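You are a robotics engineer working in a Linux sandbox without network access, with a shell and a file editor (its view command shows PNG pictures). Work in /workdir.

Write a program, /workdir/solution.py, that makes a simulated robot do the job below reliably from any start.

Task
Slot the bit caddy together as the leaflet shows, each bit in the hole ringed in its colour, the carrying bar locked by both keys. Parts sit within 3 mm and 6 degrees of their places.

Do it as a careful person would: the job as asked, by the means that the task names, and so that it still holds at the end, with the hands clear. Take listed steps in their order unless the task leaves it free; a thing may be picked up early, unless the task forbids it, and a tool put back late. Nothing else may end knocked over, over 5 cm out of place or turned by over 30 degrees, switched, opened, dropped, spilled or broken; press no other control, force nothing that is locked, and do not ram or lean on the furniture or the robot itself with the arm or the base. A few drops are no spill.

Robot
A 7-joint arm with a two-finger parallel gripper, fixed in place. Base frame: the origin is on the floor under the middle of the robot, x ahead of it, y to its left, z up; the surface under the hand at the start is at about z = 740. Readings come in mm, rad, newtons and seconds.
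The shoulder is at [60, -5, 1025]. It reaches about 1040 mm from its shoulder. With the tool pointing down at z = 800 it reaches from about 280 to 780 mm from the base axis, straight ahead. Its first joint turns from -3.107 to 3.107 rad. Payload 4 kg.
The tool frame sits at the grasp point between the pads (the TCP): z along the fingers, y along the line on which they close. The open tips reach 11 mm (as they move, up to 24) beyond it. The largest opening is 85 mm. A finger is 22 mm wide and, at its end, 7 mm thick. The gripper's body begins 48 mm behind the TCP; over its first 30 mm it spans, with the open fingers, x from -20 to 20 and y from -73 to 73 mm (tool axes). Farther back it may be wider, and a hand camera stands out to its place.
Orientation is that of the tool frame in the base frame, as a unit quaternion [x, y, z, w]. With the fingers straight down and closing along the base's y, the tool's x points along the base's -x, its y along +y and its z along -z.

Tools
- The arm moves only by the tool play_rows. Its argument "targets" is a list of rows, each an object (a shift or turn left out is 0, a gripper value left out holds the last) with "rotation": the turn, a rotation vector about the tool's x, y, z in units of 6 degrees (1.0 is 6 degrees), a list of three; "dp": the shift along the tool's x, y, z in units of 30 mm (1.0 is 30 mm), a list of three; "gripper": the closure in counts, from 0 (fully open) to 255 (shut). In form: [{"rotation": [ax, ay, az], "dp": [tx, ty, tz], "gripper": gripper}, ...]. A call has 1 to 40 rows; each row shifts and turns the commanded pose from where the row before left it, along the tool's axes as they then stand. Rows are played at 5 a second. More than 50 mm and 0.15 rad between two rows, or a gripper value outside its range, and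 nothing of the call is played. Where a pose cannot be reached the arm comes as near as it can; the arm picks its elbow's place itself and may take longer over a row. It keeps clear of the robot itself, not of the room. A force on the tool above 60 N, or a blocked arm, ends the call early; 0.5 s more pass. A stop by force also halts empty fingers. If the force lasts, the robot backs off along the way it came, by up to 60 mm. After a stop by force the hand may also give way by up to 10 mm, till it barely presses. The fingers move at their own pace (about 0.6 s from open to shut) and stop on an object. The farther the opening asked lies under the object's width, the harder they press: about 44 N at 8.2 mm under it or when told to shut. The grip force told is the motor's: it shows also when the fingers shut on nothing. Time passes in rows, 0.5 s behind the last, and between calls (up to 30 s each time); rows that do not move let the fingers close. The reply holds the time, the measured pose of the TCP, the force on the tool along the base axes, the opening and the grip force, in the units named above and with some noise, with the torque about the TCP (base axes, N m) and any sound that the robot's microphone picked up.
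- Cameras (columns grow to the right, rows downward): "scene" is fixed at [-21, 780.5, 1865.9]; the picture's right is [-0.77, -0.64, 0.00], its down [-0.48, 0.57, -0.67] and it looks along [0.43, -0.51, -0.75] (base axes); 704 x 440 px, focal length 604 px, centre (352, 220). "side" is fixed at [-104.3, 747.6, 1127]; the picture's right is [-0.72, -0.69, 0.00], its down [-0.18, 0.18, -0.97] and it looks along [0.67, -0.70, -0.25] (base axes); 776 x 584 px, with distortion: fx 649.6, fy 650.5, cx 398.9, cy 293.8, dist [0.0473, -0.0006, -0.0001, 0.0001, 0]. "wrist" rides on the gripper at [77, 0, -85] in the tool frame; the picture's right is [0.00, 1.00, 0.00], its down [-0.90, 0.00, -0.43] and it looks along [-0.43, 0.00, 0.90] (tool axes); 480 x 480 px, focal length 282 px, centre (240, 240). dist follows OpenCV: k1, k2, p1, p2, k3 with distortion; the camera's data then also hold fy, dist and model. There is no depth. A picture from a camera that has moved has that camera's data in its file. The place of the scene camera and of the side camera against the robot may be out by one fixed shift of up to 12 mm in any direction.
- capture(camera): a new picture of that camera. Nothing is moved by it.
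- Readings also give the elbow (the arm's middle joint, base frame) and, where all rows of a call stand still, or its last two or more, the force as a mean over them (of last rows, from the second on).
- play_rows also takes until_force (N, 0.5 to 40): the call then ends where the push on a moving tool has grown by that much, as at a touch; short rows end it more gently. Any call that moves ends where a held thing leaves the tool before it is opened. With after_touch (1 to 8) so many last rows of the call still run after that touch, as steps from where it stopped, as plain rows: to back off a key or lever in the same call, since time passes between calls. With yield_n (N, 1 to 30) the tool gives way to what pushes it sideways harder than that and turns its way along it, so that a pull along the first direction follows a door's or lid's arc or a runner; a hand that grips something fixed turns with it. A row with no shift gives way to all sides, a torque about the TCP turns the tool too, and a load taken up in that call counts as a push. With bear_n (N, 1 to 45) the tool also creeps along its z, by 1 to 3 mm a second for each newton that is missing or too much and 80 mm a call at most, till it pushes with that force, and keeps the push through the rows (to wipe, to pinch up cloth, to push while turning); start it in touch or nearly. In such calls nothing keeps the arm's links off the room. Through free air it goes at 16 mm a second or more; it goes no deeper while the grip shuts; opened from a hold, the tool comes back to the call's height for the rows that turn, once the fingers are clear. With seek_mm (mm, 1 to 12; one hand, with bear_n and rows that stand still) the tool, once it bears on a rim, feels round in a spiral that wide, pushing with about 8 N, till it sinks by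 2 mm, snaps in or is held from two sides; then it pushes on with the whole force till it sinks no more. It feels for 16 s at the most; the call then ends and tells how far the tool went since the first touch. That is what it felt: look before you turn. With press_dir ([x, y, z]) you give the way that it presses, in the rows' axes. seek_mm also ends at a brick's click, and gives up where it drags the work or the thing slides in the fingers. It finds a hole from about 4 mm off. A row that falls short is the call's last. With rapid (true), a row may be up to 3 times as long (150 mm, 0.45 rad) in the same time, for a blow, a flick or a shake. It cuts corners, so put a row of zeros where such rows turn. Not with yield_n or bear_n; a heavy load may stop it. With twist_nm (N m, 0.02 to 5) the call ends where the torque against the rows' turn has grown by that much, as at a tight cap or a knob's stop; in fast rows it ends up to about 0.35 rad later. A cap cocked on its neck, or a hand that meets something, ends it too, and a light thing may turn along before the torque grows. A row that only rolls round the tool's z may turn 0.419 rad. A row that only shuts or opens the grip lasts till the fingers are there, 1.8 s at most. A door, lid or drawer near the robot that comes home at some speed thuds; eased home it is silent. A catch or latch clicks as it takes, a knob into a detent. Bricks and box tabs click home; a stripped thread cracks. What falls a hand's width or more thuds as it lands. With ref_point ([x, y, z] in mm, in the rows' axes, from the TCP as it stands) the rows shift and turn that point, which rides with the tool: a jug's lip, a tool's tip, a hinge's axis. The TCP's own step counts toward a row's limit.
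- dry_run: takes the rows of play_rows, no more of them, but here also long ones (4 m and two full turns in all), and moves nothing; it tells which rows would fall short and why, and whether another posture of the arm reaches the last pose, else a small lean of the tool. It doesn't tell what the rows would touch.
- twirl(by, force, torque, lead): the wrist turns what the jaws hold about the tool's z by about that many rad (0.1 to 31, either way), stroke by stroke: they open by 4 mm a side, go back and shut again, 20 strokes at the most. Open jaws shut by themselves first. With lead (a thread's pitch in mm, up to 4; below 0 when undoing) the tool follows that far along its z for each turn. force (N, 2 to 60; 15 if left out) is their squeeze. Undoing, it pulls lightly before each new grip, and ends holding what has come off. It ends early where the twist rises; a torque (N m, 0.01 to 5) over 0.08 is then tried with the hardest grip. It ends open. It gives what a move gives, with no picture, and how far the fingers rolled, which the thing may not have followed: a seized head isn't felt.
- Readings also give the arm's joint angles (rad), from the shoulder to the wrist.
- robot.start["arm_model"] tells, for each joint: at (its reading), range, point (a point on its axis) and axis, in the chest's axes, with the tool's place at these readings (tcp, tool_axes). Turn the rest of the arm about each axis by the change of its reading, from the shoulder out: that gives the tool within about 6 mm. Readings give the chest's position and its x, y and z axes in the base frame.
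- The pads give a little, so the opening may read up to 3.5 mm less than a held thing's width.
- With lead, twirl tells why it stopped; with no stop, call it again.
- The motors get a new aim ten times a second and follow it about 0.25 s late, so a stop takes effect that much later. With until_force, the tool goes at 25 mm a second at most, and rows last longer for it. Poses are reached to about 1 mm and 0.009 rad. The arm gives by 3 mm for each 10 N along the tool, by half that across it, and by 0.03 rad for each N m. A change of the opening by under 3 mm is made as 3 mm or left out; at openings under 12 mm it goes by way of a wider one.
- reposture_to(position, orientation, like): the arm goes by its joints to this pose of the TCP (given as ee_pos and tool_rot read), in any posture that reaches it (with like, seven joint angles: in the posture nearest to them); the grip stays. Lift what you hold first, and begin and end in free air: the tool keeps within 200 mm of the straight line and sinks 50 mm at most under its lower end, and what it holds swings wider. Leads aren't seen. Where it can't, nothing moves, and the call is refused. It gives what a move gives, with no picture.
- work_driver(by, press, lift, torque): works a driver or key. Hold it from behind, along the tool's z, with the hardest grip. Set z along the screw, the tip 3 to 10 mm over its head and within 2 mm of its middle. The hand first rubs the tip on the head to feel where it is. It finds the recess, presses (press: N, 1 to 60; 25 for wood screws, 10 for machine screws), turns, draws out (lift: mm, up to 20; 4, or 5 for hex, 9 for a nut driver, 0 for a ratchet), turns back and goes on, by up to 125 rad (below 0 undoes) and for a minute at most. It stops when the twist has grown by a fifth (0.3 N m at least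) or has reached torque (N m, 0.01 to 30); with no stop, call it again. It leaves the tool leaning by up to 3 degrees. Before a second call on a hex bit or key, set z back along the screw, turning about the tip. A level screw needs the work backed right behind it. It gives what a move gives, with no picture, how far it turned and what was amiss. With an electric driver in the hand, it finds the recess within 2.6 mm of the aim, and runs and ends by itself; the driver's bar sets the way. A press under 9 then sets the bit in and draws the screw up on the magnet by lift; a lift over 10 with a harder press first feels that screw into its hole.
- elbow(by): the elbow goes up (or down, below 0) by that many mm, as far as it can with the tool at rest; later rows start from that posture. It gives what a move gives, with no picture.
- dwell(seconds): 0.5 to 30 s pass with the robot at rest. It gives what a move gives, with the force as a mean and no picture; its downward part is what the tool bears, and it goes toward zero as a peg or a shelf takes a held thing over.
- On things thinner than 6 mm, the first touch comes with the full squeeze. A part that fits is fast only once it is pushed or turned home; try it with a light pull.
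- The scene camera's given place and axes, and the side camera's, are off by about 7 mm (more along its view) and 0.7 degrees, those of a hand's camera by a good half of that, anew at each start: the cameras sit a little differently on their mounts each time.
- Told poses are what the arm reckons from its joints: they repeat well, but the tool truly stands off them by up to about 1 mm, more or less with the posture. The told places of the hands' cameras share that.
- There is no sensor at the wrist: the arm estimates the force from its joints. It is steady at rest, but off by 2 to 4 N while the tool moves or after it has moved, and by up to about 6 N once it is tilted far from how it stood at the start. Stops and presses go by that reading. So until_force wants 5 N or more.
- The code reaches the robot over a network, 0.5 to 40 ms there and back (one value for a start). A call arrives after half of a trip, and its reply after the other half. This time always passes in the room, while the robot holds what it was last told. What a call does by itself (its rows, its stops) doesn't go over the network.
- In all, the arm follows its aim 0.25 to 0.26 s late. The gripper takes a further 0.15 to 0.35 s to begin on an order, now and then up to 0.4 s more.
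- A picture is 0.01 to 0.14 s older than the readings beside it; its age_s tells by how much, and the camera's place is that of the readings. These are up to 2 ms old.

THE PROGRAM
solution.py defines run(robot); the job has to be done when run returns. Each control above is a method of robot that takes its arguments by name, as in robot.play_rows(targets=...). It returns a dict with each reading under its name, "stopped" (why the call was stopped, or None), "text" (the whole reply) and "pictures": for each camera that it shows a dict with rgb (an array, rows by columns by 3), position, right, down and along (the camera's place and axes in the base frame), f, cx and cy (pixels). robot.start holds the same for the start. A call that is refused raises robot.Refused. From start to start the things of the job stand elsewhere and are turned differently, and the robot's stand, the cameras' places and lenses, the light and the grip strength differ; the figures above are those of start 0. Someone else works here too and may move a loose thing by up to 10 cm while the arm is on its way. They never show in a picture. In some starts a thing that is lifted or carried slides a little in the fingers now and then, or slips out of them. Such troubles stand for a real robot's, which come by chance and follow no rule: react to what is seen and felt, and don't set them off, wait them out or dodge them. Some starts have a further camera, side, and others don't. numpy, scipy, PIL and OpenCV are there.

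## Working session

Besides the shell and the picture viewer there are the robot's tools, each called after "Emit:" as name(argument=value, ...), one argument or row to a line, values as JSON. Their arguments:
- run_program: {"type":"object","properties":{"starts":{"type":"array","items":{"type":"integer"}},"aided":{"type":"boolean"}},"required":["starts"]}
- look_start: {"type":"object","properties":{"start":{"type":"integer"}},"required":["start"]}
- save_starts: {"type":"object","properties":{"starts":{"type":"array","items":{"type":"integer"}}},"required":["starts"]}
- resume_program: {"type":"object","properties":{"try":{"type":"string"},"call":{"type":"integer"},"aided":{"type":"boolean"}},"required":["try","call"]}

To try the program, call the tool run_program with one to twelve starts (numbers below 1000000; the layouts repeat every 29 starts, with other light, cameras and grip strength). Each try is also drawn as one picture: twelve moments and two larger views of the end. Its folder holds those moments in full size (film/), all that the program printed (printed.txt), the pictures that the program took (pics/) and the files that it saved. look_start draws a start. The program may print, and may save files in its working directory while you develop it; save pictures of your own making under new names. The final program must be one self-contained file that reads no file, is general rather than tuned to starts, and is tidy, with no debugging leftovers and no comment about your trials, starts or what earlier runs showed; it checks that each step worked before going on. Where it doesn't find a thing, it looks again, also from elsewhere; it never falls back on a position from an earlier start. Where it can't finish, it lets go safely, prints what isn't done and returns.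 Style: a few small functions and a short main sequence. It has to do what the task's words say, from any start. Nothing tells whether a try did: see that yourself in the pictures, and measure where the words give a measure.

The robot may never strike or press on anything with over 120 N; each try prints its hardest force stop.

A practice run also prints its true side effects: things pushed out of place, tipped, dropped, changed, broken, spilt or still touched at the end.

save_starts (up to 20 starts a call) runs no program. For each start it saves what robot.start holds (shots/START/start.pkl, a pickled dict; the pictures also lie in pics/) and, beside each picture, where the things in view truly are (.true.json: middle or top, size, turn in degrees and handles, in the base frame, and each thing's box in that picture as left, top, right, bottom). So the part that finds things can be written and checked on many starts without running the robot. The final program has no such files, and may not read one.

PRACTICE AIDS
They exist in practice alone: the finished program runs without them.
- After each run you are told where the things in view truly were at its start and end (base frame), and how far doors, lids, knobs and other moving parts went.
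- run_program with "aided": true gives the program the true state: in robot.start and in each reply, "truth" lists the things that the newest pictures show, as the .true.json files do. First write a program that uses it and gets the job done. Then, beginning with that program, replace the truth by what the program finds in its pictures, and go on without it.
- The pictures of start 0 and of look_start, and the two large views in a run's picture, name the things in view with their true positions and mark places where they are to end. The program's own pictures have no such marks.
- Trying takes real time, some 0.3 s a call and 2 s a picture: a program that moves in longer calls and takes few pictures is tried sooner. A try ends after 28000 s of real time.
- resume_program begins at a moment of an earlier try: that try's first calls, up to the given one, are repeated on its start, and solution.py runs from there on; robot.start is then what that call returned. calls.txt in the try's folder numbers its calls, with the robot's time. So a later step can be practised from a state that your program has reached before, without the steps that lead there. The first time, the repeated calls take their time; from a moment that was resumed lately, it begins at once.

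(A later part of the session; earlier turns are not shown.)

```bash
cd /workdir && wc -l src/*.py && ls dev runs | head -150
```

```text
  163 src/00_geometry.py
  120 src/10_kit.py
   77 src/15_parts.py
  337 src/20_view.py
  128 src/30_arm.py
  101 src/35_plan.py
  467 src/40_job.py
 1393 total
dev:
ba0.py
base.py
bittruth.pk
colstat.py
colstat2.py
core.py
crop2.py
crops.py
dbg2.py
dbg_bit.py
dbg_plan.py
diag.py
findkit.py
foot.py
he0.npy
held.py
hooks.py
lg.sh
mock.py
motion.py
off.py
ortho.py
pk.sh
pk2.py
sg.py
shapefit.py
sheet.py
sim.py
sm.sh
surv.py
t1.py
t2.py
t3.py
test_bits.py
test_bits2.py
test_held.py
test_loose.py
test_plan.py
test_plan2.py
test_plan3.py
test_plan4.py
test_stock.py
tr.sh
truth.py
vis0.py
x1.py

runs:
002_start1
004_start0
005_start0
006_start0
007_start0
008_start1
008_start10
008_start12
008_start13
008_start15
008_start17
008_start19
008_start2
008_start21
008_start23
008_start3
008_start7
009_start0
010_start0
011_start104
011_start135
011_start137
011_start168
011_start170
011_start186
011_start198
011_start205
011_start218
011_start61
011_start71
011_start94
012_start135
012_start232
012_start234
012_start235
012_start239
012_start242
012_start244
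012_start250
012_start252
012_start253
012_start254
012_start256
013_start252
014_start135
014_start235
014_start239
014_start242
014_start249
014_start250
014_start252
014_start253
014_start254
```

```bash
cd /workdir && cat src/00_geometry.py src/10_kit.py src/15_parts.py
```

```text
"""Slots the bit caddy together as the leaflet shows.

Poses are 4x4 matrices in the base plate's frame (mm): origin in the middle of its top,
u (x) across it towards the leaflet, v (y) along it towards the green and white rings, z up.
"""
from collections import Counter, namedtuple
from functools import cached_property, lru_cache
from heapq import heappop, heappush
from itertools import count, product

import cv2
import numpy as np
from numpy.linalg import inv, norm
from scipy.ndimage import map_coordinates
from scipy.spatial import ConvexHull
from scipy.spatial.transform import Rotation


class Trouble(Exception):
    """A step did not work."""


# ---------------------------------------------------------------- geometry

UP = np.array([0., 0., 1.])


def pose(shift=(0, 0, 0), turn=(0, 0, 0)):
    """A pose from a shift and a rotation vector in degrees."""
    T = np.eye(4)
    T[:3, :3] = cv2.Rodrigues(np.radians(np.array(turn, float)))[0]
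    T[:3, 3] = shift
    return T


def poses(shifts, turns):
    T = np.tile(np.eye(4), (len(turns), 1, 1))
    T[:, :3, :3], T[:, :3, 3] = Rotation.from_rotvec(turns, degrees=True).as_matrix(), shifts
    return T


def at(u=0, v=0, z=0, yaw=0):
    return pose((u, v, z), (0, 0, yaw))


def moved(T, shift):
    return pose(shift) @ T


def backed(hand, distance):
    return hand @ pose(-distance * UP)


def apply(T, points):
    """Points carried by a pose, or by each of a stack of poses."""
    return points @ np.swapaxes(T[..., :3, :3], -1, -2) + (T[:3, 3] if T.ndim == 2 else T[:, None, :3, 3])


def turn_of(T):
    return Rotation.from_matrix(T[:3, :3]).as_rotvec(degrees=True)


def unit(a):
    return a / np.maximum(norm(a, axis=-1, keepdims=True), 1e-9)


def swing(a, b):
    """The shortest turn that takes direction a to direction b."""
    return unit(np.cross(a, b)) * np.degrees(np.arccos(np.clip(b @ a, -1, 1)))[..., None]


def upright(T):
    return T @ pose(turn=swing(UP, T[2, :3]))


def hand_at(place, heading=0, lean=0):
    """The hand with its camera towards the heading, leaning so that the camera is uppermost."""
    return at(*place, heading) @ pose(turn=(0, -lean, 0)) @ np.diag([1., -1., -1., 1.])


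def box(x, y, z):
    return np.array(list(product(x, y, z)), float)


def ring(radius, z=0, centre=(0, 0), n=12):
    a = np.arange(n) * 2 * np.pi / n
    return np.c_[centre[0] + radius * np.cos(a), centre[1] + radius * np.sin(a), z + 0 * a]


def rectangle(half_x, half_y, z=0, centre=(0, 0)):
    return box((-half_x, half_x), (-half_y, half_y), (z,))[[0, 1, 3, 2]] + (*centre, 0)


def rod(radius, z0, z1):
    return np.vstack([ring(radius, z0), ring(radius, z1)])


def loop(corners):
    """The sides of a polygon, as pairs of points."""
    return list(zip(corners, np.roll(corners, -1, axis=0)))


def along(lines, step):
    """Points spread over some lines, and the line's direction at each."""
    points, ways = [np.zeros((0, 3))], [np.zeros((0, 3))]
    for a, b in lines:
        n = max(1, round(norm(b - a) / step))
        points.append(a + np.outer((np.arange(n) + .5) / n, b - a))
        ways.append(np.tile(unit(b - a), (n, 1)))
    return np.vstack(points), np.vstack(ways)


class Shape:
    """Convex solids, which hide and collide, and the edges that show in a picture."""

    def __init__(self, solids, lines=(), step=4):
        self.corners = np.vstack(solids)
        self.middle = self.corners.mean(0)
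        self.planes, struts = [], []
        for solid in solids:
            hull = ConvexHull(solid)
            self.planes.append(np.unique(hull.equations.round(4), axis=0))
            struts += {tuple(sorted(map(tuple, side))) for face in solid[hull.simplices] for side in loop(face)}
        points = np.vstack([self.corners, along(np.array(struts), 7)[0]])
        self.skin = points[np.unique((points / 5).round(), axis=0, return_index=True)[1]]
        self.lines = along(lines, step)

    def edges(self, eye):
        return self.lines

    def distance(self, points):
        return np.min([(points @ p[:, :3].T + p[:, 3]).max(-1) for p in self.planes], axis=0)

    def hides(self, points, eye, margin):
        hidden = np.zeros(len(points), bool)
        lens = 1 - 30 / norm(eye - points, axis=1)
        for p in self.planes:
            outside = points @ p[:, :3].T + p[:, 3] - margin
            rate = (eye - points) @ p[:, :3].T + 1e-9
            enter = np.where(rate < 0, -outside / rate, 0).max(1)
            leave = np.where(rate > 0, -outside / rate, 1).min(1)
            hidden |= np.maximum(enter, 0) < np.minimum(leave, lens)
        return hidden


class Thing:
    def __init__(self, name, shape, place=None):
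        self.name, self.shape, self.pose = name, shape, place

    @property
    def middle(self):
        return apply(self.pose, self.shape.middle)

    @property
    def stands(self):
        return self.pose[2, 2] > .995

    def distance(self, points):
        return self.shape.distance(apply(inv(self.pose), points))

    def hides(self, points, eye, margin):
        back = inv(self.pose)
        return self.shape.hides(apply(back, points), apply(back, eye), margin)


# ---------------------------------------------------------------- the kit and the hand

MAT, TABLE, MAT_SIZE = -24, -36, np.array([158, 460])
WINDOW = 91     # the height of the bar's underside in the gables
SHANK = 4       # the radius of a bit's shank
CONE, HEAD, CROWN, BIT_LENGTH = 66, 73, 80, 87      # heights over its foot; the crown is the head's middle
# In the leaflet's order: head radius, ring on the plate, paint.
BITS = {
    'black': (17.5, (28, -84), (.26, .27, .30)),
    'purple': (15, (28, -28), (.54, .38, .81)),
    'blue': (13, (28, 28), (.28, .45, .85)),
    'green': (11, (28, 84), (.23, .53, .35)),
    'red': (10, (-28, -84), (.72, .31, .33)),
    'orange': (9, (-28, -28), (.97, .55, .33)),
    'yellow': (7.5, (-28, 28), (.92, .80, .33)),
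    'white': (6, (-28, 84), (.88, .93, 1.02)),
}
RING_RADIUS = 16.8
# Like the paints, against the colour of the plate.
BACKDROPS = {'mat': (.415, .51, .51), 'shaded mat': (.22, .27, .27), 'bench': (.79, .68, .54),
             'block': (.88, .72, .48), 'dark wood': (.62, .46, .39), 'plate': (1, 1, 1)}


def notch(x, z, bottom):
    """A notch's outline at x, in an edge at height z that is walked with the board on the left."""
    side = 1 if bottom > z else -1
    lip = z + 1.5 * side
    return [(x - 6.25 * side, z), (x - 4.75 * side, lip), (x - 4.75 * side, bottom),
            (x + 4.75 * side, bottom), (x + 4.75 * side, lip), (x + 6.25 * side, z)]


def board(half, solids, holes=(), step=3):
    """A 9 mm board from the right half of its outline (x, z), walked from the bottom up."""
    half = [p for p in half if p[0] > 0]
    outline = half + [(-x, z) for x, z in reversed(half)]
    lines = []
    for corners in (outline, *holes):
        front, back = (np.array([(x, y, z) for x, z in corners], float) for y in (-4.5, 4.5))
        lines += loop(front) + loop(back) + [(a, b) for a, b in zip(front, back)]
    return Shape([np.array([(s * x, y, z) for x, z in solid for s in (-1, 1) for y in (-4.5, 4.5)])
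                  for solid in solids], lines, step)


TENON = [(30, 0), (30, 20)]
NECK = [(39, 60), (25, 134), (14, 148)]
GABLE = board(TENON + [(75, 20), (75, 60)] + notch(56, 60, 40) + NECK, [TENON, [(75, 20), (75, 60)], NECK],
              [[(-10.4, 110.5), (10.4, 110.5), (10.4, 129.5), (-10.4, 129.5)]])
TENONED_RAIL = board(TENON + [(106.5, 20), (106.5, 60)] + notch(56, 60, 40) + notch(0, 60, 40),
                     [TENON, [(106.5, 20), (106.5, 60)]])
SIDE_RAIL = board(notch(112, 0, 20) + [(135, 0), (135, 40)] + notch(56, 40, 20) + notch(0, 40, 20),
                  [[(135, 0), (135, 40)]])
DIVIDER = board(notch(0, 0, 20) + notch(56, 0, 20) + [(75, 0), (75, 40)], [[(75, 0), (75, 40)]])
KEY_STEM, KEY_HEAD = [(4, 0), (4, 28.5)], [(13, 28.5), (13, 40.5), (10, 43.5)]
KEY = board(KEY_STEM + KEY_HEAD, [KEY_STEM, KEY_HEAD], step=2)
BAR = Shape([box((-145, 145), (-10, 10), (0, 18))],
            loop(rectangle(145, 10, 18)) + loop(rectangle(145, 10, 0))
            + [side for x in (-122, 122) for side in loop(rectangle(5, 4.35, 18, (x, 0)))])
PLATE = Shape([box((-75, 75), (-135, 135), (MAT, 0))],
              [side for name, bit in BITS.items() if name != 'white'
               for side in loop(ring(RING_RADIUS, 0, bit[1], 32))]
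              + loop(rectangle(75, 135)) + loop(rectangle(4.75, 30.25))
              + [side for v in (-112, 112) for side in loop(rectangle(30.25, 4.75, 0, (0, v)))], 6)
BLOCK_HOLES = box((-35, 35), (-93, -31, 31, 93), (0,))
BLOCK = Shape([box((-55, 55), (-120, 120), (0, 24))],
              loop(rectangle(55, 120, 24)) + [side for hole in BLOCK_HOLES for side in loop(ring(4.6, 24, hole, 16))], 6)
BENCH = Shape([box((-185, 330), (-800, 500), (-80, TABLE)),
               box((-160, 158), (-460, 460), (-80, MAT)),
               box((330, 400), (-800, 500), (-80, 800)),
               np.array([(u, v, z) for u, z in ((165, TABLE), (270, 255), (330, 255), (330, TABLE))
                         for v in (-212, 212)], float),
               box((-91, 91), (-148, 148), (MAT, -12))])
KEY_HOLDER = Shape([box((-17, 17), (-54, 54), (0, 16))])


class BitShape(Shape):
    """A boring bit along z, its foot at the origin: shank, cone and head."""

    def __init__(self, radius):
        self.radius, self.neck = radius, .45 * radius + 2.5
        self.pieces = [(SHANK, 0, SHANK, CONE), (SHANK + .5, CONE, self.neck, HEAD),
                       (radius, HEAD, radius, BIT_LENGTH)]
        self.head = np.vstack([ring(.7 * radius, z, n=6) for z in (HEAD + 3, BIT_LENGTH - 3)])
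        self.foot = np.vstack([ring(2, z, n=4) for z in (1.5, 5)])
        super().__init__([np.vstack([ring(r0, z0), ring(r1, z1)]) for r0, z0, r1, z1 in self.pieces])

    def edges(self, eye):
        lines = loop(ring(SHANK, 0, n=16)) + loop(ring(self.radius, HEAD, n=32))
        lines += loop(ring(self.radius, BIT_LENGTH, n=32))
        for r0, z0, r1, z1 in self.pieces:
            spread = np.arccos(min(r0 / (norm(eye[:2]) + 1e-9), 1))
            for a in np.arctan2(eye[1], eye[0]) + np.array([-spread, spread]):
                lines.append([np.array([r * np.cos(a), r * np.sin(a), z]) for r, z in ((r0, z0), (r1, z1))])
        return along(lines, 2.5)


@lru_cache(None)
def hand_shape(opening):
    """The gripper with its linkage at this opening, its cameras and the wrist, in the tool's frame."""
    def link(half_x, *joints, pad=6):
        return np.array([(x, y + dy, z + dz) for x in (-half_x, half_x) for y, z in joints
                         for dy, dz, _ in ring(pad, n=6)])
    face = opening / 2
    angle = np.arccos((face - 5.7) / 57.5)
    inner = np.array([face + 7.5, -77.5 + 57.5 * np.sin(angle)])
    outer, tip = inner + (18, -6.5), inner[1] + 44.5
    knuckle = (30.6, -83.5) + 31.7 * np.array([np.cos(angle - .99), np.sin(angle - .99)])
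    finger = [np.vstack([box((-11, 11), (face, face + 7), (tip,)),
                         box((-11, 11), (face, face + 12), (tip - 8, tip - 38))]),
              link(13.5, inner, outer), link(13.5, outer, knuckle + (6, -10)),
              link(13.5, knuckle, (30.6, -83.5)), link(19.5, inner, (13.2, -77.5))]
    palm = np.vstack([box((-18, 18), (-20, 20), (-64,)), box((-28, 28), (-43, 43), (-88, -104))])
    return Shape(finger + [f * (1, -1, 1) for f in finger]
                 + [palm, rod(40, -260, -102), rod(50, -350, -260), box((64, 102), (-14, 14), (-118, -86)),
                    box((-62, -35), (-16, 16), (-122, -84)), box((30, 70), (-47, 47), (-168, -142))])


def reach_of_tips(opening):
    return hand_shape(opening).corners[:, 2].max()


# ---------------------------------------------------------------- the parts, their grips and their seats

# The hand's pose in the part's frame, its opening before it shuts, the width held, how awkward it is,
# and the shifts (mm) and turns (degrees) of the part to expect: towards the camera, across the pads, upwards.
Grip = namedtuple('Grip', 'hand opening width cost play')
FIRM, SLIM = (.5, .4, 1.2, .1, .3, .2), (.6, .5, 1.2, 1, 1.5, .3)
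SIDEWAYS, BALANCED = (1.2, .8, 1.2, 1.5, 7, 1.5), (.6, .5, 1.2, .3, 3, .3)
# A part's pose, the way it goes in, how far before that pose it meets an opening, how awkward it is,
# and the turn with which it comes down.
Seat = namedtuple('Seat', 'pose way depth cost twist', defaults=(-UP, 20, 0, 0))


class Part(Thing):
    """A part with its grips and seats, the turns about z that leave it alike, and how far off it may be seen."""

    def __init__(self, name, shape, grips, seats, spins=(0, 180), doubt=(1, 1, .4, .1, .1, .9)):
        super().__init__(name, shape)
        self.grips, self.seats, self.spins, self.doubt = grips, seats, spins, np.array(doubt)
        self.lost, self.home, self.laid = True, False, 0
        self.failures = Counter()


def grip_at(place, width, heading, lean, cost, play=FIRM):
    """A grip from above with the lowest corner of the fingertips at this place."""
    hand = backed(hand_at(place, heading, lean), reach_of_tips(round(width)))
    return Grip(moved(hand, 11 * abs(hand[2, 0]) * UP), width + 12, width, cost, play)


def board_part(name, shape, height, goal, twist=0):
    grips = [grip_at((x, 0, height + higher), 9, 0, lean, abs(x) / 20 + abs(lean - 5) / 12 + higher / 4)
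             for x in ((0,) if shape is GABLE else (0, -14, -21, -28, 14, 21, 28))
             for lean in range(-30, 41, 10) for higher in (0, 6)]
    return Part(name, shape, grips, [Seat(goal, twist=twist)])


def bit_part(name):
    radius, place = BITS[name][:2]
    grips = [Grip(backed(hand_at((0, 0, 80), 0, lean), reach_of_tips(round(2 * radius)) - beyond),
                  2 * radius + 12, 2 * radius, abs(lean) / 10 + (18 - beyond) / 5, SLIM)
             for lean in range(-30, 41, 10) for beyond in (18, 8)]
    return Part(name, BitShape(radius), grips, [Seat(at(*place, -20))], range(0, 360, 15), (1, 1, 1, 1, 1, 0))


def side_grips(bit):
    """Grips on a bit that does not stand: across its head or shank, or on the rim of its head's two faces."""
    radius, grips = bit.shape.radius, []
    for height, width, cost in ((80, 2 * radius, 0), (86, 2 * radius, 4), (52, 8, 2), (38, 8, 2.5), (20, 8, 4)):
        for lean, side, beyond in product(range(45, 136, 15), (1, -1), (10, 6, 3.5, 1, -1.5)):
            sin, cos = np.sin(np.radians(lean)), np.cos(np.radians(lean))
            if beyond * sin + 11 * abs(cos) > 3.3:
                hand = hand_at((0, 0, height - 8 * cos * (beyond < 3)), 0, side * lean)
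                grips.append(Grip(backed(hand, reach_of_tips(round(width)) - beyond), width + 8, width,
                                  cost + abs(lean - 60) / 30 + (10 - beyond) ** 2 / 20, SIDEWAYS))
    for heading, offset in product((90, -90), (0, 5, -5)):
        hand = hand_at((0, offset, bit.shape.neck + .6 + reach_of_tips(14)), heading)
        grips.append(Grip(pose(80 * UP, (0, 90, 0)) @ hand, 22, 14, 7, SIDEWAYS))
    return grips + [grip._replace(opening=grip.width + 4, cost=grip.cost + 8) for grip in grips]


def bar_grips(x):
    """Grips across the bar with the fingers leaning towards its +x end, which the camera then sees between them."""
    return [grip_at((x, 0, -6), 20, 180, lean, abs(lean + 27) / 4, BALANCED) for lean in (-15, -25, -30)]


def kit_parts():
    """The loose parts in the leaflet's order."""
    parts = [board_part('gable', GABLE, 100, at(0, v, -20)) for v in (-112, 112)]
    parts += [board_part('tenoned rail', TENONED_RAIL, 28, at(0, 0, -20, 90), 25)]
    parts += [board_part('side rail', SIDE_RAIL, 17, at(u, 0, 0, 90)) for u in (-56, 56)]
    parts += [board_part('divider', DIVIDER, 17, at(0, v, 0)) for v in (-56, 0, 56)]
    parts += [bit_part(name) for name in BITS]
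    seats = [Seat(at(0, -112 * side, WINDOW, 90), np.array([0., side, 0]), 149.5, 2 - 2 * side) for side in (1, -1)]
    parts += [Part('bar', BAR, bar_grips(-20), seats, doubt=(1, 1, .5, .1, 2, .5))]
    grips = [grip_at((0, 8, 23), 26, 90, lean, abs(lean) / 5, SLIM) for lean in (0, -15, -30)]
    return parts + [Part('key', KEY, grips, [Seat(at(0, v, WINDOW - 11), -UP, 28.5)]) for v in (122, -122)]
```

```bash
cd /workdir && cat src/20_view.py
```

```text
# ---------------------------------------------------------------- pictures

VEIL = 10.      # added to all colours, to calm the grain in the dark
EDGE = .03      # the change of tone in one pixel that makes half an edge
MIX = np.array([[1.5, 0, .3], [-1.5, -1, .3], [0, 1, .3]])


def tones_of(rgb):
    """Red against green, blue against green, and brightness, as logarithms."""
    return np.log(rgb) @ MIX


class View:
    """A picture of the wrist camera, with the pose and opening of the hand and the tones of the white plate."""

    def __init__(self, picture, hand, opening, white):
        self.rgb, self.white, self.maps = picture['rgb'], white, {}
        self.focal, self.middle = picture['f'], np.array([picture['cx'], picture['cy']]) - .5
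        left, _, right = np.linalg.svd(np.array([picture[k] for k in ('right', 'down', 'along')]).T)
        self.told = pose(picture['position'])
        self.told[:3, :3] = left @ right
        self.camera = self.told
        self.hand = Thing('hand', hand_shape(round(opening)), hand)

    @property
    def eye(self):
        return self.camera[:3, 3]

    def pixels(self, points):
        q = (points - self.eye) @ self.camera[:3, :3]
        return q[..., :2] / np.maximum(q[..., 2:], 1) * self.focal + self.middle

    def colours(self, pixels):
        return np.stack([map_coordinates(self.rgb[..., c], [pixels[..., 1], pixels[..., 0]], float, 1, 'nearest')
                         for c in range(3)], -1) + VEIL

    def tones(self):
        return cv2.GaussianBlur(tones_of(self.rgb + VEIL).astype('f4'), (0, 0), .8)

    def paint(self, *names):
        """For each pixel, from 0 to 255, how surely it shows one of these paints or backdrops."""
        if names not in self.maps:
            tones, odds = self.tones() - self.white.astype('f4'), {}
            for name, paint in ({name: bit[2] for name, bit in BITS.items()} | BACKDROPS).items():
                tone = tones_of(np.array(paint)).astype('f4')
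                width = np.array([.1 + .22 * norm(tone[:2])] * 2 + [.4], 'f4')
                odds[name] = np.exp(-.5 * (tones - tone) ** 2 @ width ** -2)
            share = sum(odds[name] for name in names) / (sum(odds.values()) + .02)
            self.maps[names] = (255 * share * self.clear).astype('u1')
        return self.maps[names]

    def shows(self, points, others=(), owner=None):
        seen = (abs(self.pixels(points) - self.middle) < self.middle - 8).all(-1)
        for other in (self.hand, *others):
            if other is not owner:
                seen &= ~other.hides(points, self.eye, 1 if other is self.hand else -.3)
        return seen

    def visible(self, thing, others=()):
        """The visible edge points of a thing and the edges' directions, in its own frame."""
        eye = apply(inv(thing.pose), self.eye)
        points, ways = thing.shape.edges(eye)
        seen = ~thing.shape.hides(points, eye, -.3) & self.shows(apply(thing.pose, points), others, thing)
        return points[seen], ways[seen]

    def outline(self, thing, others=()):
        """The visible edge points of a thing, in its own frame, and their normals in the picture."""
        points, ways = self.visible(thing, others)
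        step = self.pixels(apply(thing.pose, points + .1 * ways)) - self.pixels(apply(thing.pose, points))
        return points, unit(step[:, ::-1] * (1, -1))

    @cached_property
    def clear(self):
        """Where the hand is not in the picture."""
        cells = np.moveaxis(np.mgrid[2:480:4, 2:480:4][::-1], 0, -1).reshape(-1, 2)
        far = apply(self.camera, 300 * np.c_[(cells - self.middle) / self.focal, np.ones(len(cells))])
        return np.kron(self.shows(far).reshape(120, 120), np.ones((4, 4), 'u1'))

    def sample(self, image, pixels, *layer):
        x, y = np.moveaxis(pixels.round().astype(int).clip(0, 479), -1, 0)
        return image[(*layer, y, x)]

    @cached_property
    def ridges(self):
        """For eight directions, thin lines from 0 to 255 where the colour changes that way."""
        tones = self.tones()
        dx, dy = (cv2.Sobel(tones, -1, *d, scale=1 / 8) for d in ((1, 0), (0, 1)))
        layers = []
        for a in np.arange(8) * np.pi / 8:
            across = norm(dx * np.cos(a) + dy * np.sin(a), axis=-1)
            strength = (across - 1.2 * norm(dy * np.cos(a) - dx * np.sin(a), axis=-1)).clip(0)
            step = np.rint([np.sin(a), np.cos(a)]).astype(int)
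            peak = (across >= np.roll(across, step, (0, 1))) & (across >= np.roll(across, -step, (0, 1)))
            layers.append((255 * peak * strength ** 2 / (strength ** 2 + EDGE ** 2)).astype('u1'))
        return layers

    def edginess(self, points, ways, blur):
        """How much edge the picture has, within blur pixels, at these points and in these directions."""
        if blur not in self.maps:
            self.maps[blur] = np.array([cv2.GaussianBlur(cv2.dilate(layer, np.ones((int(2 * blur) | 1,) * 2)),
                                                         (0, 0), .7 * blur) for layer in self.ridges]) * self.clear
        pixels = self.pixels(points)
        step = self.pixels(points + ways) - pixels
        layers = np.rint(np.arctan2(-step[..., 0], step[..., 1]) * 8 / np.pi).astype(int) % 8
        return self.sample(self.maps[blur], pixels, layers) / 255

    def match(self, pixels, normals, reach):
        """The best edge within reach along each normal, and whether there is one."""
        offsets = np.arange(-reach - .75, reach + .76, .25)
        profile = self.colours(pixels[:, None] + offsets[:, None] * normals[:, None])
        profile = profile / profile.mean(1, keepdims=True) @ MIX
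        slope, offsets = norm(profile[:, 4:] - profile[:, :-4], axis=-1), offsets[2:-2]
        peak = np.pad((slope[:, 1:-1] >= slope[:, 2:]) & (slope[:, 1:-1] >= slope[:, :-2]), ((0, 0), (1, 1)))
        merit = peak * slope ** 2 / (slope ** 2 + 4 * EDGE ** 2) * np.exp(-.5 * (offsets / reach) ** 2)
        best = merit.argmax(1)
        top = slope[np.arange(len(best)), best]
        weight = (slope - .7 * top[:, None]).clip(0, .3 * top[:, None]) * (abs(offsets - offsets[best, None]) < 1.1)
        offset = weight @ offsets / (weight.sum(1) + 1e-9)
        return pixels + offset[:, None] * normals, (merit.max(1, initial=0) > 0) & (top > .8 * EDGE)


def adjust(views, thing, others, put, spread, reaches, guess=0):
    """Fits a thing's edges to the pictures; put(x) sets the poses from the unknowns x, which
    have this spread around zero. Returns the share of the edge points that lie on an edge."""
    spread = np.array(spread, float)
    x = np.zeros(len(spread)) + guess
    for reach in reaches:
        put(x * spread)
        marks = []
        for view in views:
            points, normals = view.outline(thing, others)
            marks.append((view, points, normals, *view.match(view.pixels(apply(thing.pose, points)), normals, reach)))
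        strong = np.concatenate([mark[-1] for mark in marks])

        def misses(x):
            put(x * spread)
            return np.concatenate([((view.pixels(apply(thing.pose, points)) - found) * normals).sum(1)
                                   for view, points, normals, found, _ in marks])

        miss = misses(x)
        slopes = np.array([(misses(x + 1e-3 * e) - miss) / 1e-3 for e in np.eye(len(x))]).T
        step = np.zeros(len(x))
        for scale in np.geomspace(reach, .2 * reach, 6):
            weight = strong / (1 + ((miss + slopes @ step) / scale) ** 2) / (.5 * reach) ** 2
            step = np.linalg.solve((slopes.T * weight) @ slopes + np.eye(len(x)), -(slopes.T * weight) @ miss - x)
        x = x + step
    return np.sum(strong & (abs(misses(x)) < .8)) / max(len(strong), 20)


def tint(views, thing, others, places):
    """For each of some poses near a bit's own, how well its head has its paint and its foot is no dark hole."""
    if thing.name not in BITS:
        return np.ones(len(places))
    paint, dark = [np.full((len(places), 1), .4)], [np.zeros((len(places), 1))]
    for view in views:
        head, foot = (view.pixels(apply(places, points[view.shows(apply(thing.pose, points), others, thing)]))
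                      for points in (thing.shape.head, thing.shape.foot))
        paint.append(view.sample(view.paint(thing.name), head) / 255)
        dark.append((view.white[2] - 1 - tones_of(view.sample(view.rgb, foot) + VEIL)[..., 2]).clip(0, .3))
    return (.4 + 1.5 * np.hstack(paint).mean(1).clip(0, .4)) * (1 - np.hstack(dark).mean(1))


def likeness(views, thing, others, places, blur):
    """For each of some poses near a thing's own, the share of its edges that the pictures show."""
    total, count = np.zeros(len(places)), 0
    for view in views:
        points, ways = view.visible(thing, others)
        thin = slice(None, None, 1 + len(points) // 150)
        a, b = apply(places, points[thin]), apply(places, (points + ways)[thin])
        total += view.edginess(a, b - a, blur).sum(1)
        count += a.shape[1]
    return total / max(count, 20)


def fit(views, thing, others, spread, frame=None):
    """Refines a thing's pose; spread holds the shifts (mm) and turns (degrees) to expect in the frame,
    which is its own middle if left out. Returns the share of its edges that the pictures show."""
    frame = thing.pose @ pose(thing.shape.middle) if frame is None else frame
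    back, spread, random = inv(frame) @ thing.pose, np.array(spread, float), np.random.default_rng(0)
    crowd = random.normal(size=(500, 6))
    for blur in (2.5, 2.5, 1.2, 1.2, 1.2):
        places = frame @ poses(*np.hsplit(crowd * spread, 2)) @ back
        merit = likeness(views, thing, others, places, blur) * tint(views, thing, others, places)
        merit -= .003 * (crowd ** 2 @ (spread > 0))
        elite = crowd[np.argsort(-merit)[:15]]
        crowd = np.vstack([elite, elite[random.integers(15, size=400)]
                           + .6 * (elite.std(0) + .03) * random.normal(size=(400, 6))])

    def put(x):
        thing.pose = frame @ pose(x[:3], x[3:]) @ back
    support = adjust(views, thing, others, put, spread, (2, 1.5, 1.5), elite[0])
    return support * tint(views, thing, others, thing.pose[None])[0]


def pooled(views, images, points):
    """The mean of one image for each view at some points, if two or more views show them."""
    total = number = 0
    for view, image in zip(views, images):
        pixels = view.pixels(points)
        total, number = total + view.sample(image * view.clear, pixels), number + view.sample(view.clear, pixels)
    return total / (number + 1.) * (number > 1)


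def peaks(points, score, spacing, n):
    """The indices of the n best points that lie apart."""
    score, best = score.copy(), []
    while len(best) < n and score.max(initial=0) > 0:
        best.append(score.argmax())
        score[norm(points - points[best[-1]], axis=1) < spacing] = 0
    return best


def best_fit(views, thing, others, guesses, spread, enough=np.inf, judge=float):
    """Fits a thing from each guess (weight, pose) and keeps the best; returns its weighted support."""
    found = [(0, thing.pose)]
    for weight, thing.pose in guesses:
        found.append((weight * judge(fit(views, thing, others, spread)), thing.pose))
        if found[-1][0] > enough:
            break
    support, thing.pose = max(found, key=lambda f: f[0])
    return support


def wood_guesses(views, thing, others, foot):
    """Likely poses (score, pose) of a wooden thing with its foot at some height, by the edges and colour of its top."""
    brim = min(thing.shape.corners[:, 2].max(), 60)
    grid = np.moveaxis(np.mgrid[-170:171:2, -480:481:2], 0, -1)
    plane = np.dstack([grid, np.full(grid.shape[:2], foot + brim)])
    woods = ['dark wood'] if thing.shape in (BAR, KEY) else ['plate', 'bench', 'block', 'dark wood', 'white']
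    colour = cv2.dilate(pooled(views, [view.paint(*woods) for view in views], plane) / 255, np.ones((5, 5)))
    for other in others:
        if other.shape is not BENCH:
            colour *= other.distance(plane * (1, 1, 0) + np.clip(other.middle[2], foot + 8, foot + brim) * UP) > 4
    weight = colour.clip(0, .4) / (sum(view.sample(view.clear, view.pixels(plane)) for view in views) + 1.5)
    maps = [(weight * sum(view.edginess(plane, at(yaw=k * 22.5)[:3, 0], 1.2) for view in views)).astype('f4')
            for k in range(8)]
    points, ways = (a[thing.shape.lines[0][:, 2] == brim] for a in thing.shape.lines)
    scores = []
    for yaw in range(0, 180, 2):
        cells = np.rint(apply(at(yaw=yaw), points)[:, :2] / 2).astype(int)
        layers = np.rint((np.degrees(np.arctan2(ways[:, 1], ways[:, 0])) + yaw) / 22.5).astype(int) % 8
        scores.append(sum(np.roll(maps[k], -cell, (0, 1)) for k, cell in zip(layers, cells)).ravel())
    places, score, yaws = grid.reshape(-1, 2), np.max(scores, 0), 2 * np.argmax(scores, 0)
    return [(score[i], at(*places[i], foot, yaws[i])) for i in peaks(places, score, 7, 10)]


def spot_wood(views, thing, others, feet):
    """Looks all over the mat for a wooden thing that stands with its foot at one of some heights."""
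    guesses = sorted((guess for foot in feet for guess in wood_guesses(views, thing, others, foot)),
                     key=lambda guess: -guess[0])[:9 + len(feet)]
    guesses = [((score / guesses[0][0]) ** .3, place) for score, place in guesses]
    return best_fit(views, thing, others, guesses, (1.5, 1.5, 2 if len(feet) > 1 else .4, 0, 0, .7))


def streak(views, head, ways):
    """For each direction from a bit's foot to its head, how well a shank there stands out from both its sides."""
    spine = head - np.arange(18, 77, 4)[:, None] * ways[:, None]
    total = number = 0
    for view in views:
        side = unit(np.cross(ways[:, None], view.eye - spine))
        left, *inner, right = (tones_of(view.colours(view.pixels(spine + s * side))) for s in (-7, -2, 0, 2, 7))
        contrast = np.minimum(*(norm(np.mean(inner, 0) - beside, axis=-1) for beside in (left, right)))
        seen = view.sample(view.clear, view.pixels(spine))
        total, number = total + (seen * contrast ** 2 / (contrast ** 2 + .15 ** 2)).sum(1), number + seen.sum(1)
    return total / (number + 5.)


def shank_ways(views, head, others):
    """Directions from a bit's foot to its head that show a shank, at rest or on end, best first."""
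    n = np.arange(8000) + .5
    up, around = 1 - 2 * n / len(n), n * np.pi * (3 - 5 ** .5)
    ways = np.c_[np.sqrt(1 - up ** 2) * np.cos(around), np.sqrt(1 - up ** 2) * np.sin(around), up]
    spine = head - np.arange(16, 77, 4)[:, None] * ways[:, None]
    gap = np.min([other.distance(spine) for other in others], axis=0).min(1) - SHANK
    ways = ways[(gap > -4.5) & ((gap < 5) | (up < -.995))]
    return list(ways[peaks(ways, streak(views, head, ways), .25, 3)])


def spot_bit(views, bit, others, points, holes=()):
    """Looks for a bit that has its head at one of the points, stands in one of the holes or is where it was."""
    blobs = []
    for view in views:
        size = bit.shape.radius * view.focal / norm(view.eye - points[::37], axis=1).min()
        share = view.paint(bit.name).astype('f4') / 255
        blobs.append(cv2.GaussianBlur(share, (0, 0), .4 * size) - cv2.GaussianBlur(share, (0, 0), 2 * size))

    def judge(support):
        """Weighs a fit by its edges, its paint, its shank, its share in plain sight and the room it has."""
        head, axis = apply(bit.pose, CROWN * UP), bit.pose[:3, 2]
        edges = support * likeness(views, bit, others, bit.pose[None], 1.2)[0]
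        paint = tint(views, bit, others, bit.pose[None])[0] ** .5
        if any(norm(bit.pose[:3, 3] - hole) < 5 for hole in holes) and axis[2] > .97:
            return 1.3 * paint * edges ** .5
        shown, whole = (sum(len(view.visible(bit, hiding)[0]) for view in views) for hiding in (others, ()))
        gap = min(other.distance(head - np.outer(range(0, 75, 4), axis)).min() for other in others)
        return (paint * (edges * streak(views, head, axis[None])[0]) ** (1 / 3)
                * (.4 + .6 * shown / (whole + 1)) * np.clip(1 + gap / 8, 0, 1))

    guesses = [pose(hole) for hole in holes if pooled(views, blobs, hole + CROWN * UP) > .02]
    guesses += [] if bit.pose is None else [bit.pose]
    paint = np.concatenate([pooled(views, blobs, some) for some in np.array_split(points, 30)])
    points, paint = points[paint > .04], paint[paint > .04]
    paint *= np.min([other.distance(points) for other in others], axis=0) > .6 * bit.shape.radius
    for i in peaks(points, paint, 40, 3):
        guesses += [pose(points[i], swing(UP, way)) @ pose(-CROWN * UP)
                    for way in [UP] * bool(points[i, 2] > 30) + shank_ways(views, points[i], others)]
    return best_fit(views, bit, others, [(1, guess) for guess in guesses], (2, 2, 2, 2.5, 2.5, 0), .85, judge)


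def spot_plate(picture, height):
    """The likeness of the best match to the plate's rings in any camera's picture, and its base pose."""
    cell = 4.
    x, y = np.meshgrid(np.arange(-200, 1000, cell), np.arange(-900, 900, cell))
    axes = np.array([picture[k] for k in ('right', 'down', 'along')]).T
    q = (np.dstack([x, y, 0 * x + height]) - picture['position']) @ axes
    pixels = (q[..., :2] / np.maximum(q[..., 2:], 1) * picture['f'] + (picture['cx'], picture['cy'])).astype('f4')
    top = cv2.remap(picture['rgb'], pixels[..., 0], pixels[..., 1], cv2.INTER_LINEAR).astype('f4')
    top = np.log(cv2.GaussianBlur(top, (0, 0), .8) + 8)
    a, b = np.meshgrid(*[np.arange(-30, 31) * cell] * 2)
    best = (-1, None)
    for yaw in range(0, 360, 5):
        patch = apply(at(yaw=-yaw), np.dstack([a, b, 0 * a]))[..., :2]
        inside = (abs(patch) < (62, 104)).all(-1).astype('f4')
        pattern = np.zeros(a.shape + (3,), 'f4')
        for _, centre, paint in BITS.values():
            pattern[norm(patch - centre, axis=-1) < RING_RADIUS] = np.log(paint)
        pattern = (pattern - pattern[inside > 0].mean(0)) * inside[..., None]
        overlap = sum(cv2.filter2D(top[..., c], -1, pattern[..., c]) for c in range(3)) / norm(pattern)
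        scatter = (cv2.filter2D((top ** 2).sum(-1), -1, inside)
                   - (cv2.filter2D(top, -1, inside) ** 2).sum(-1) / inside.sum())
        score = overlap / np.sqrt(scatter.clip(0) + 20)
        i = np.unravel_index(score.argmax(), score.shape)
        if score[i] > best[0]:
            best = (score[i], at(x[i], y[i], height, yaw))
    return best
```

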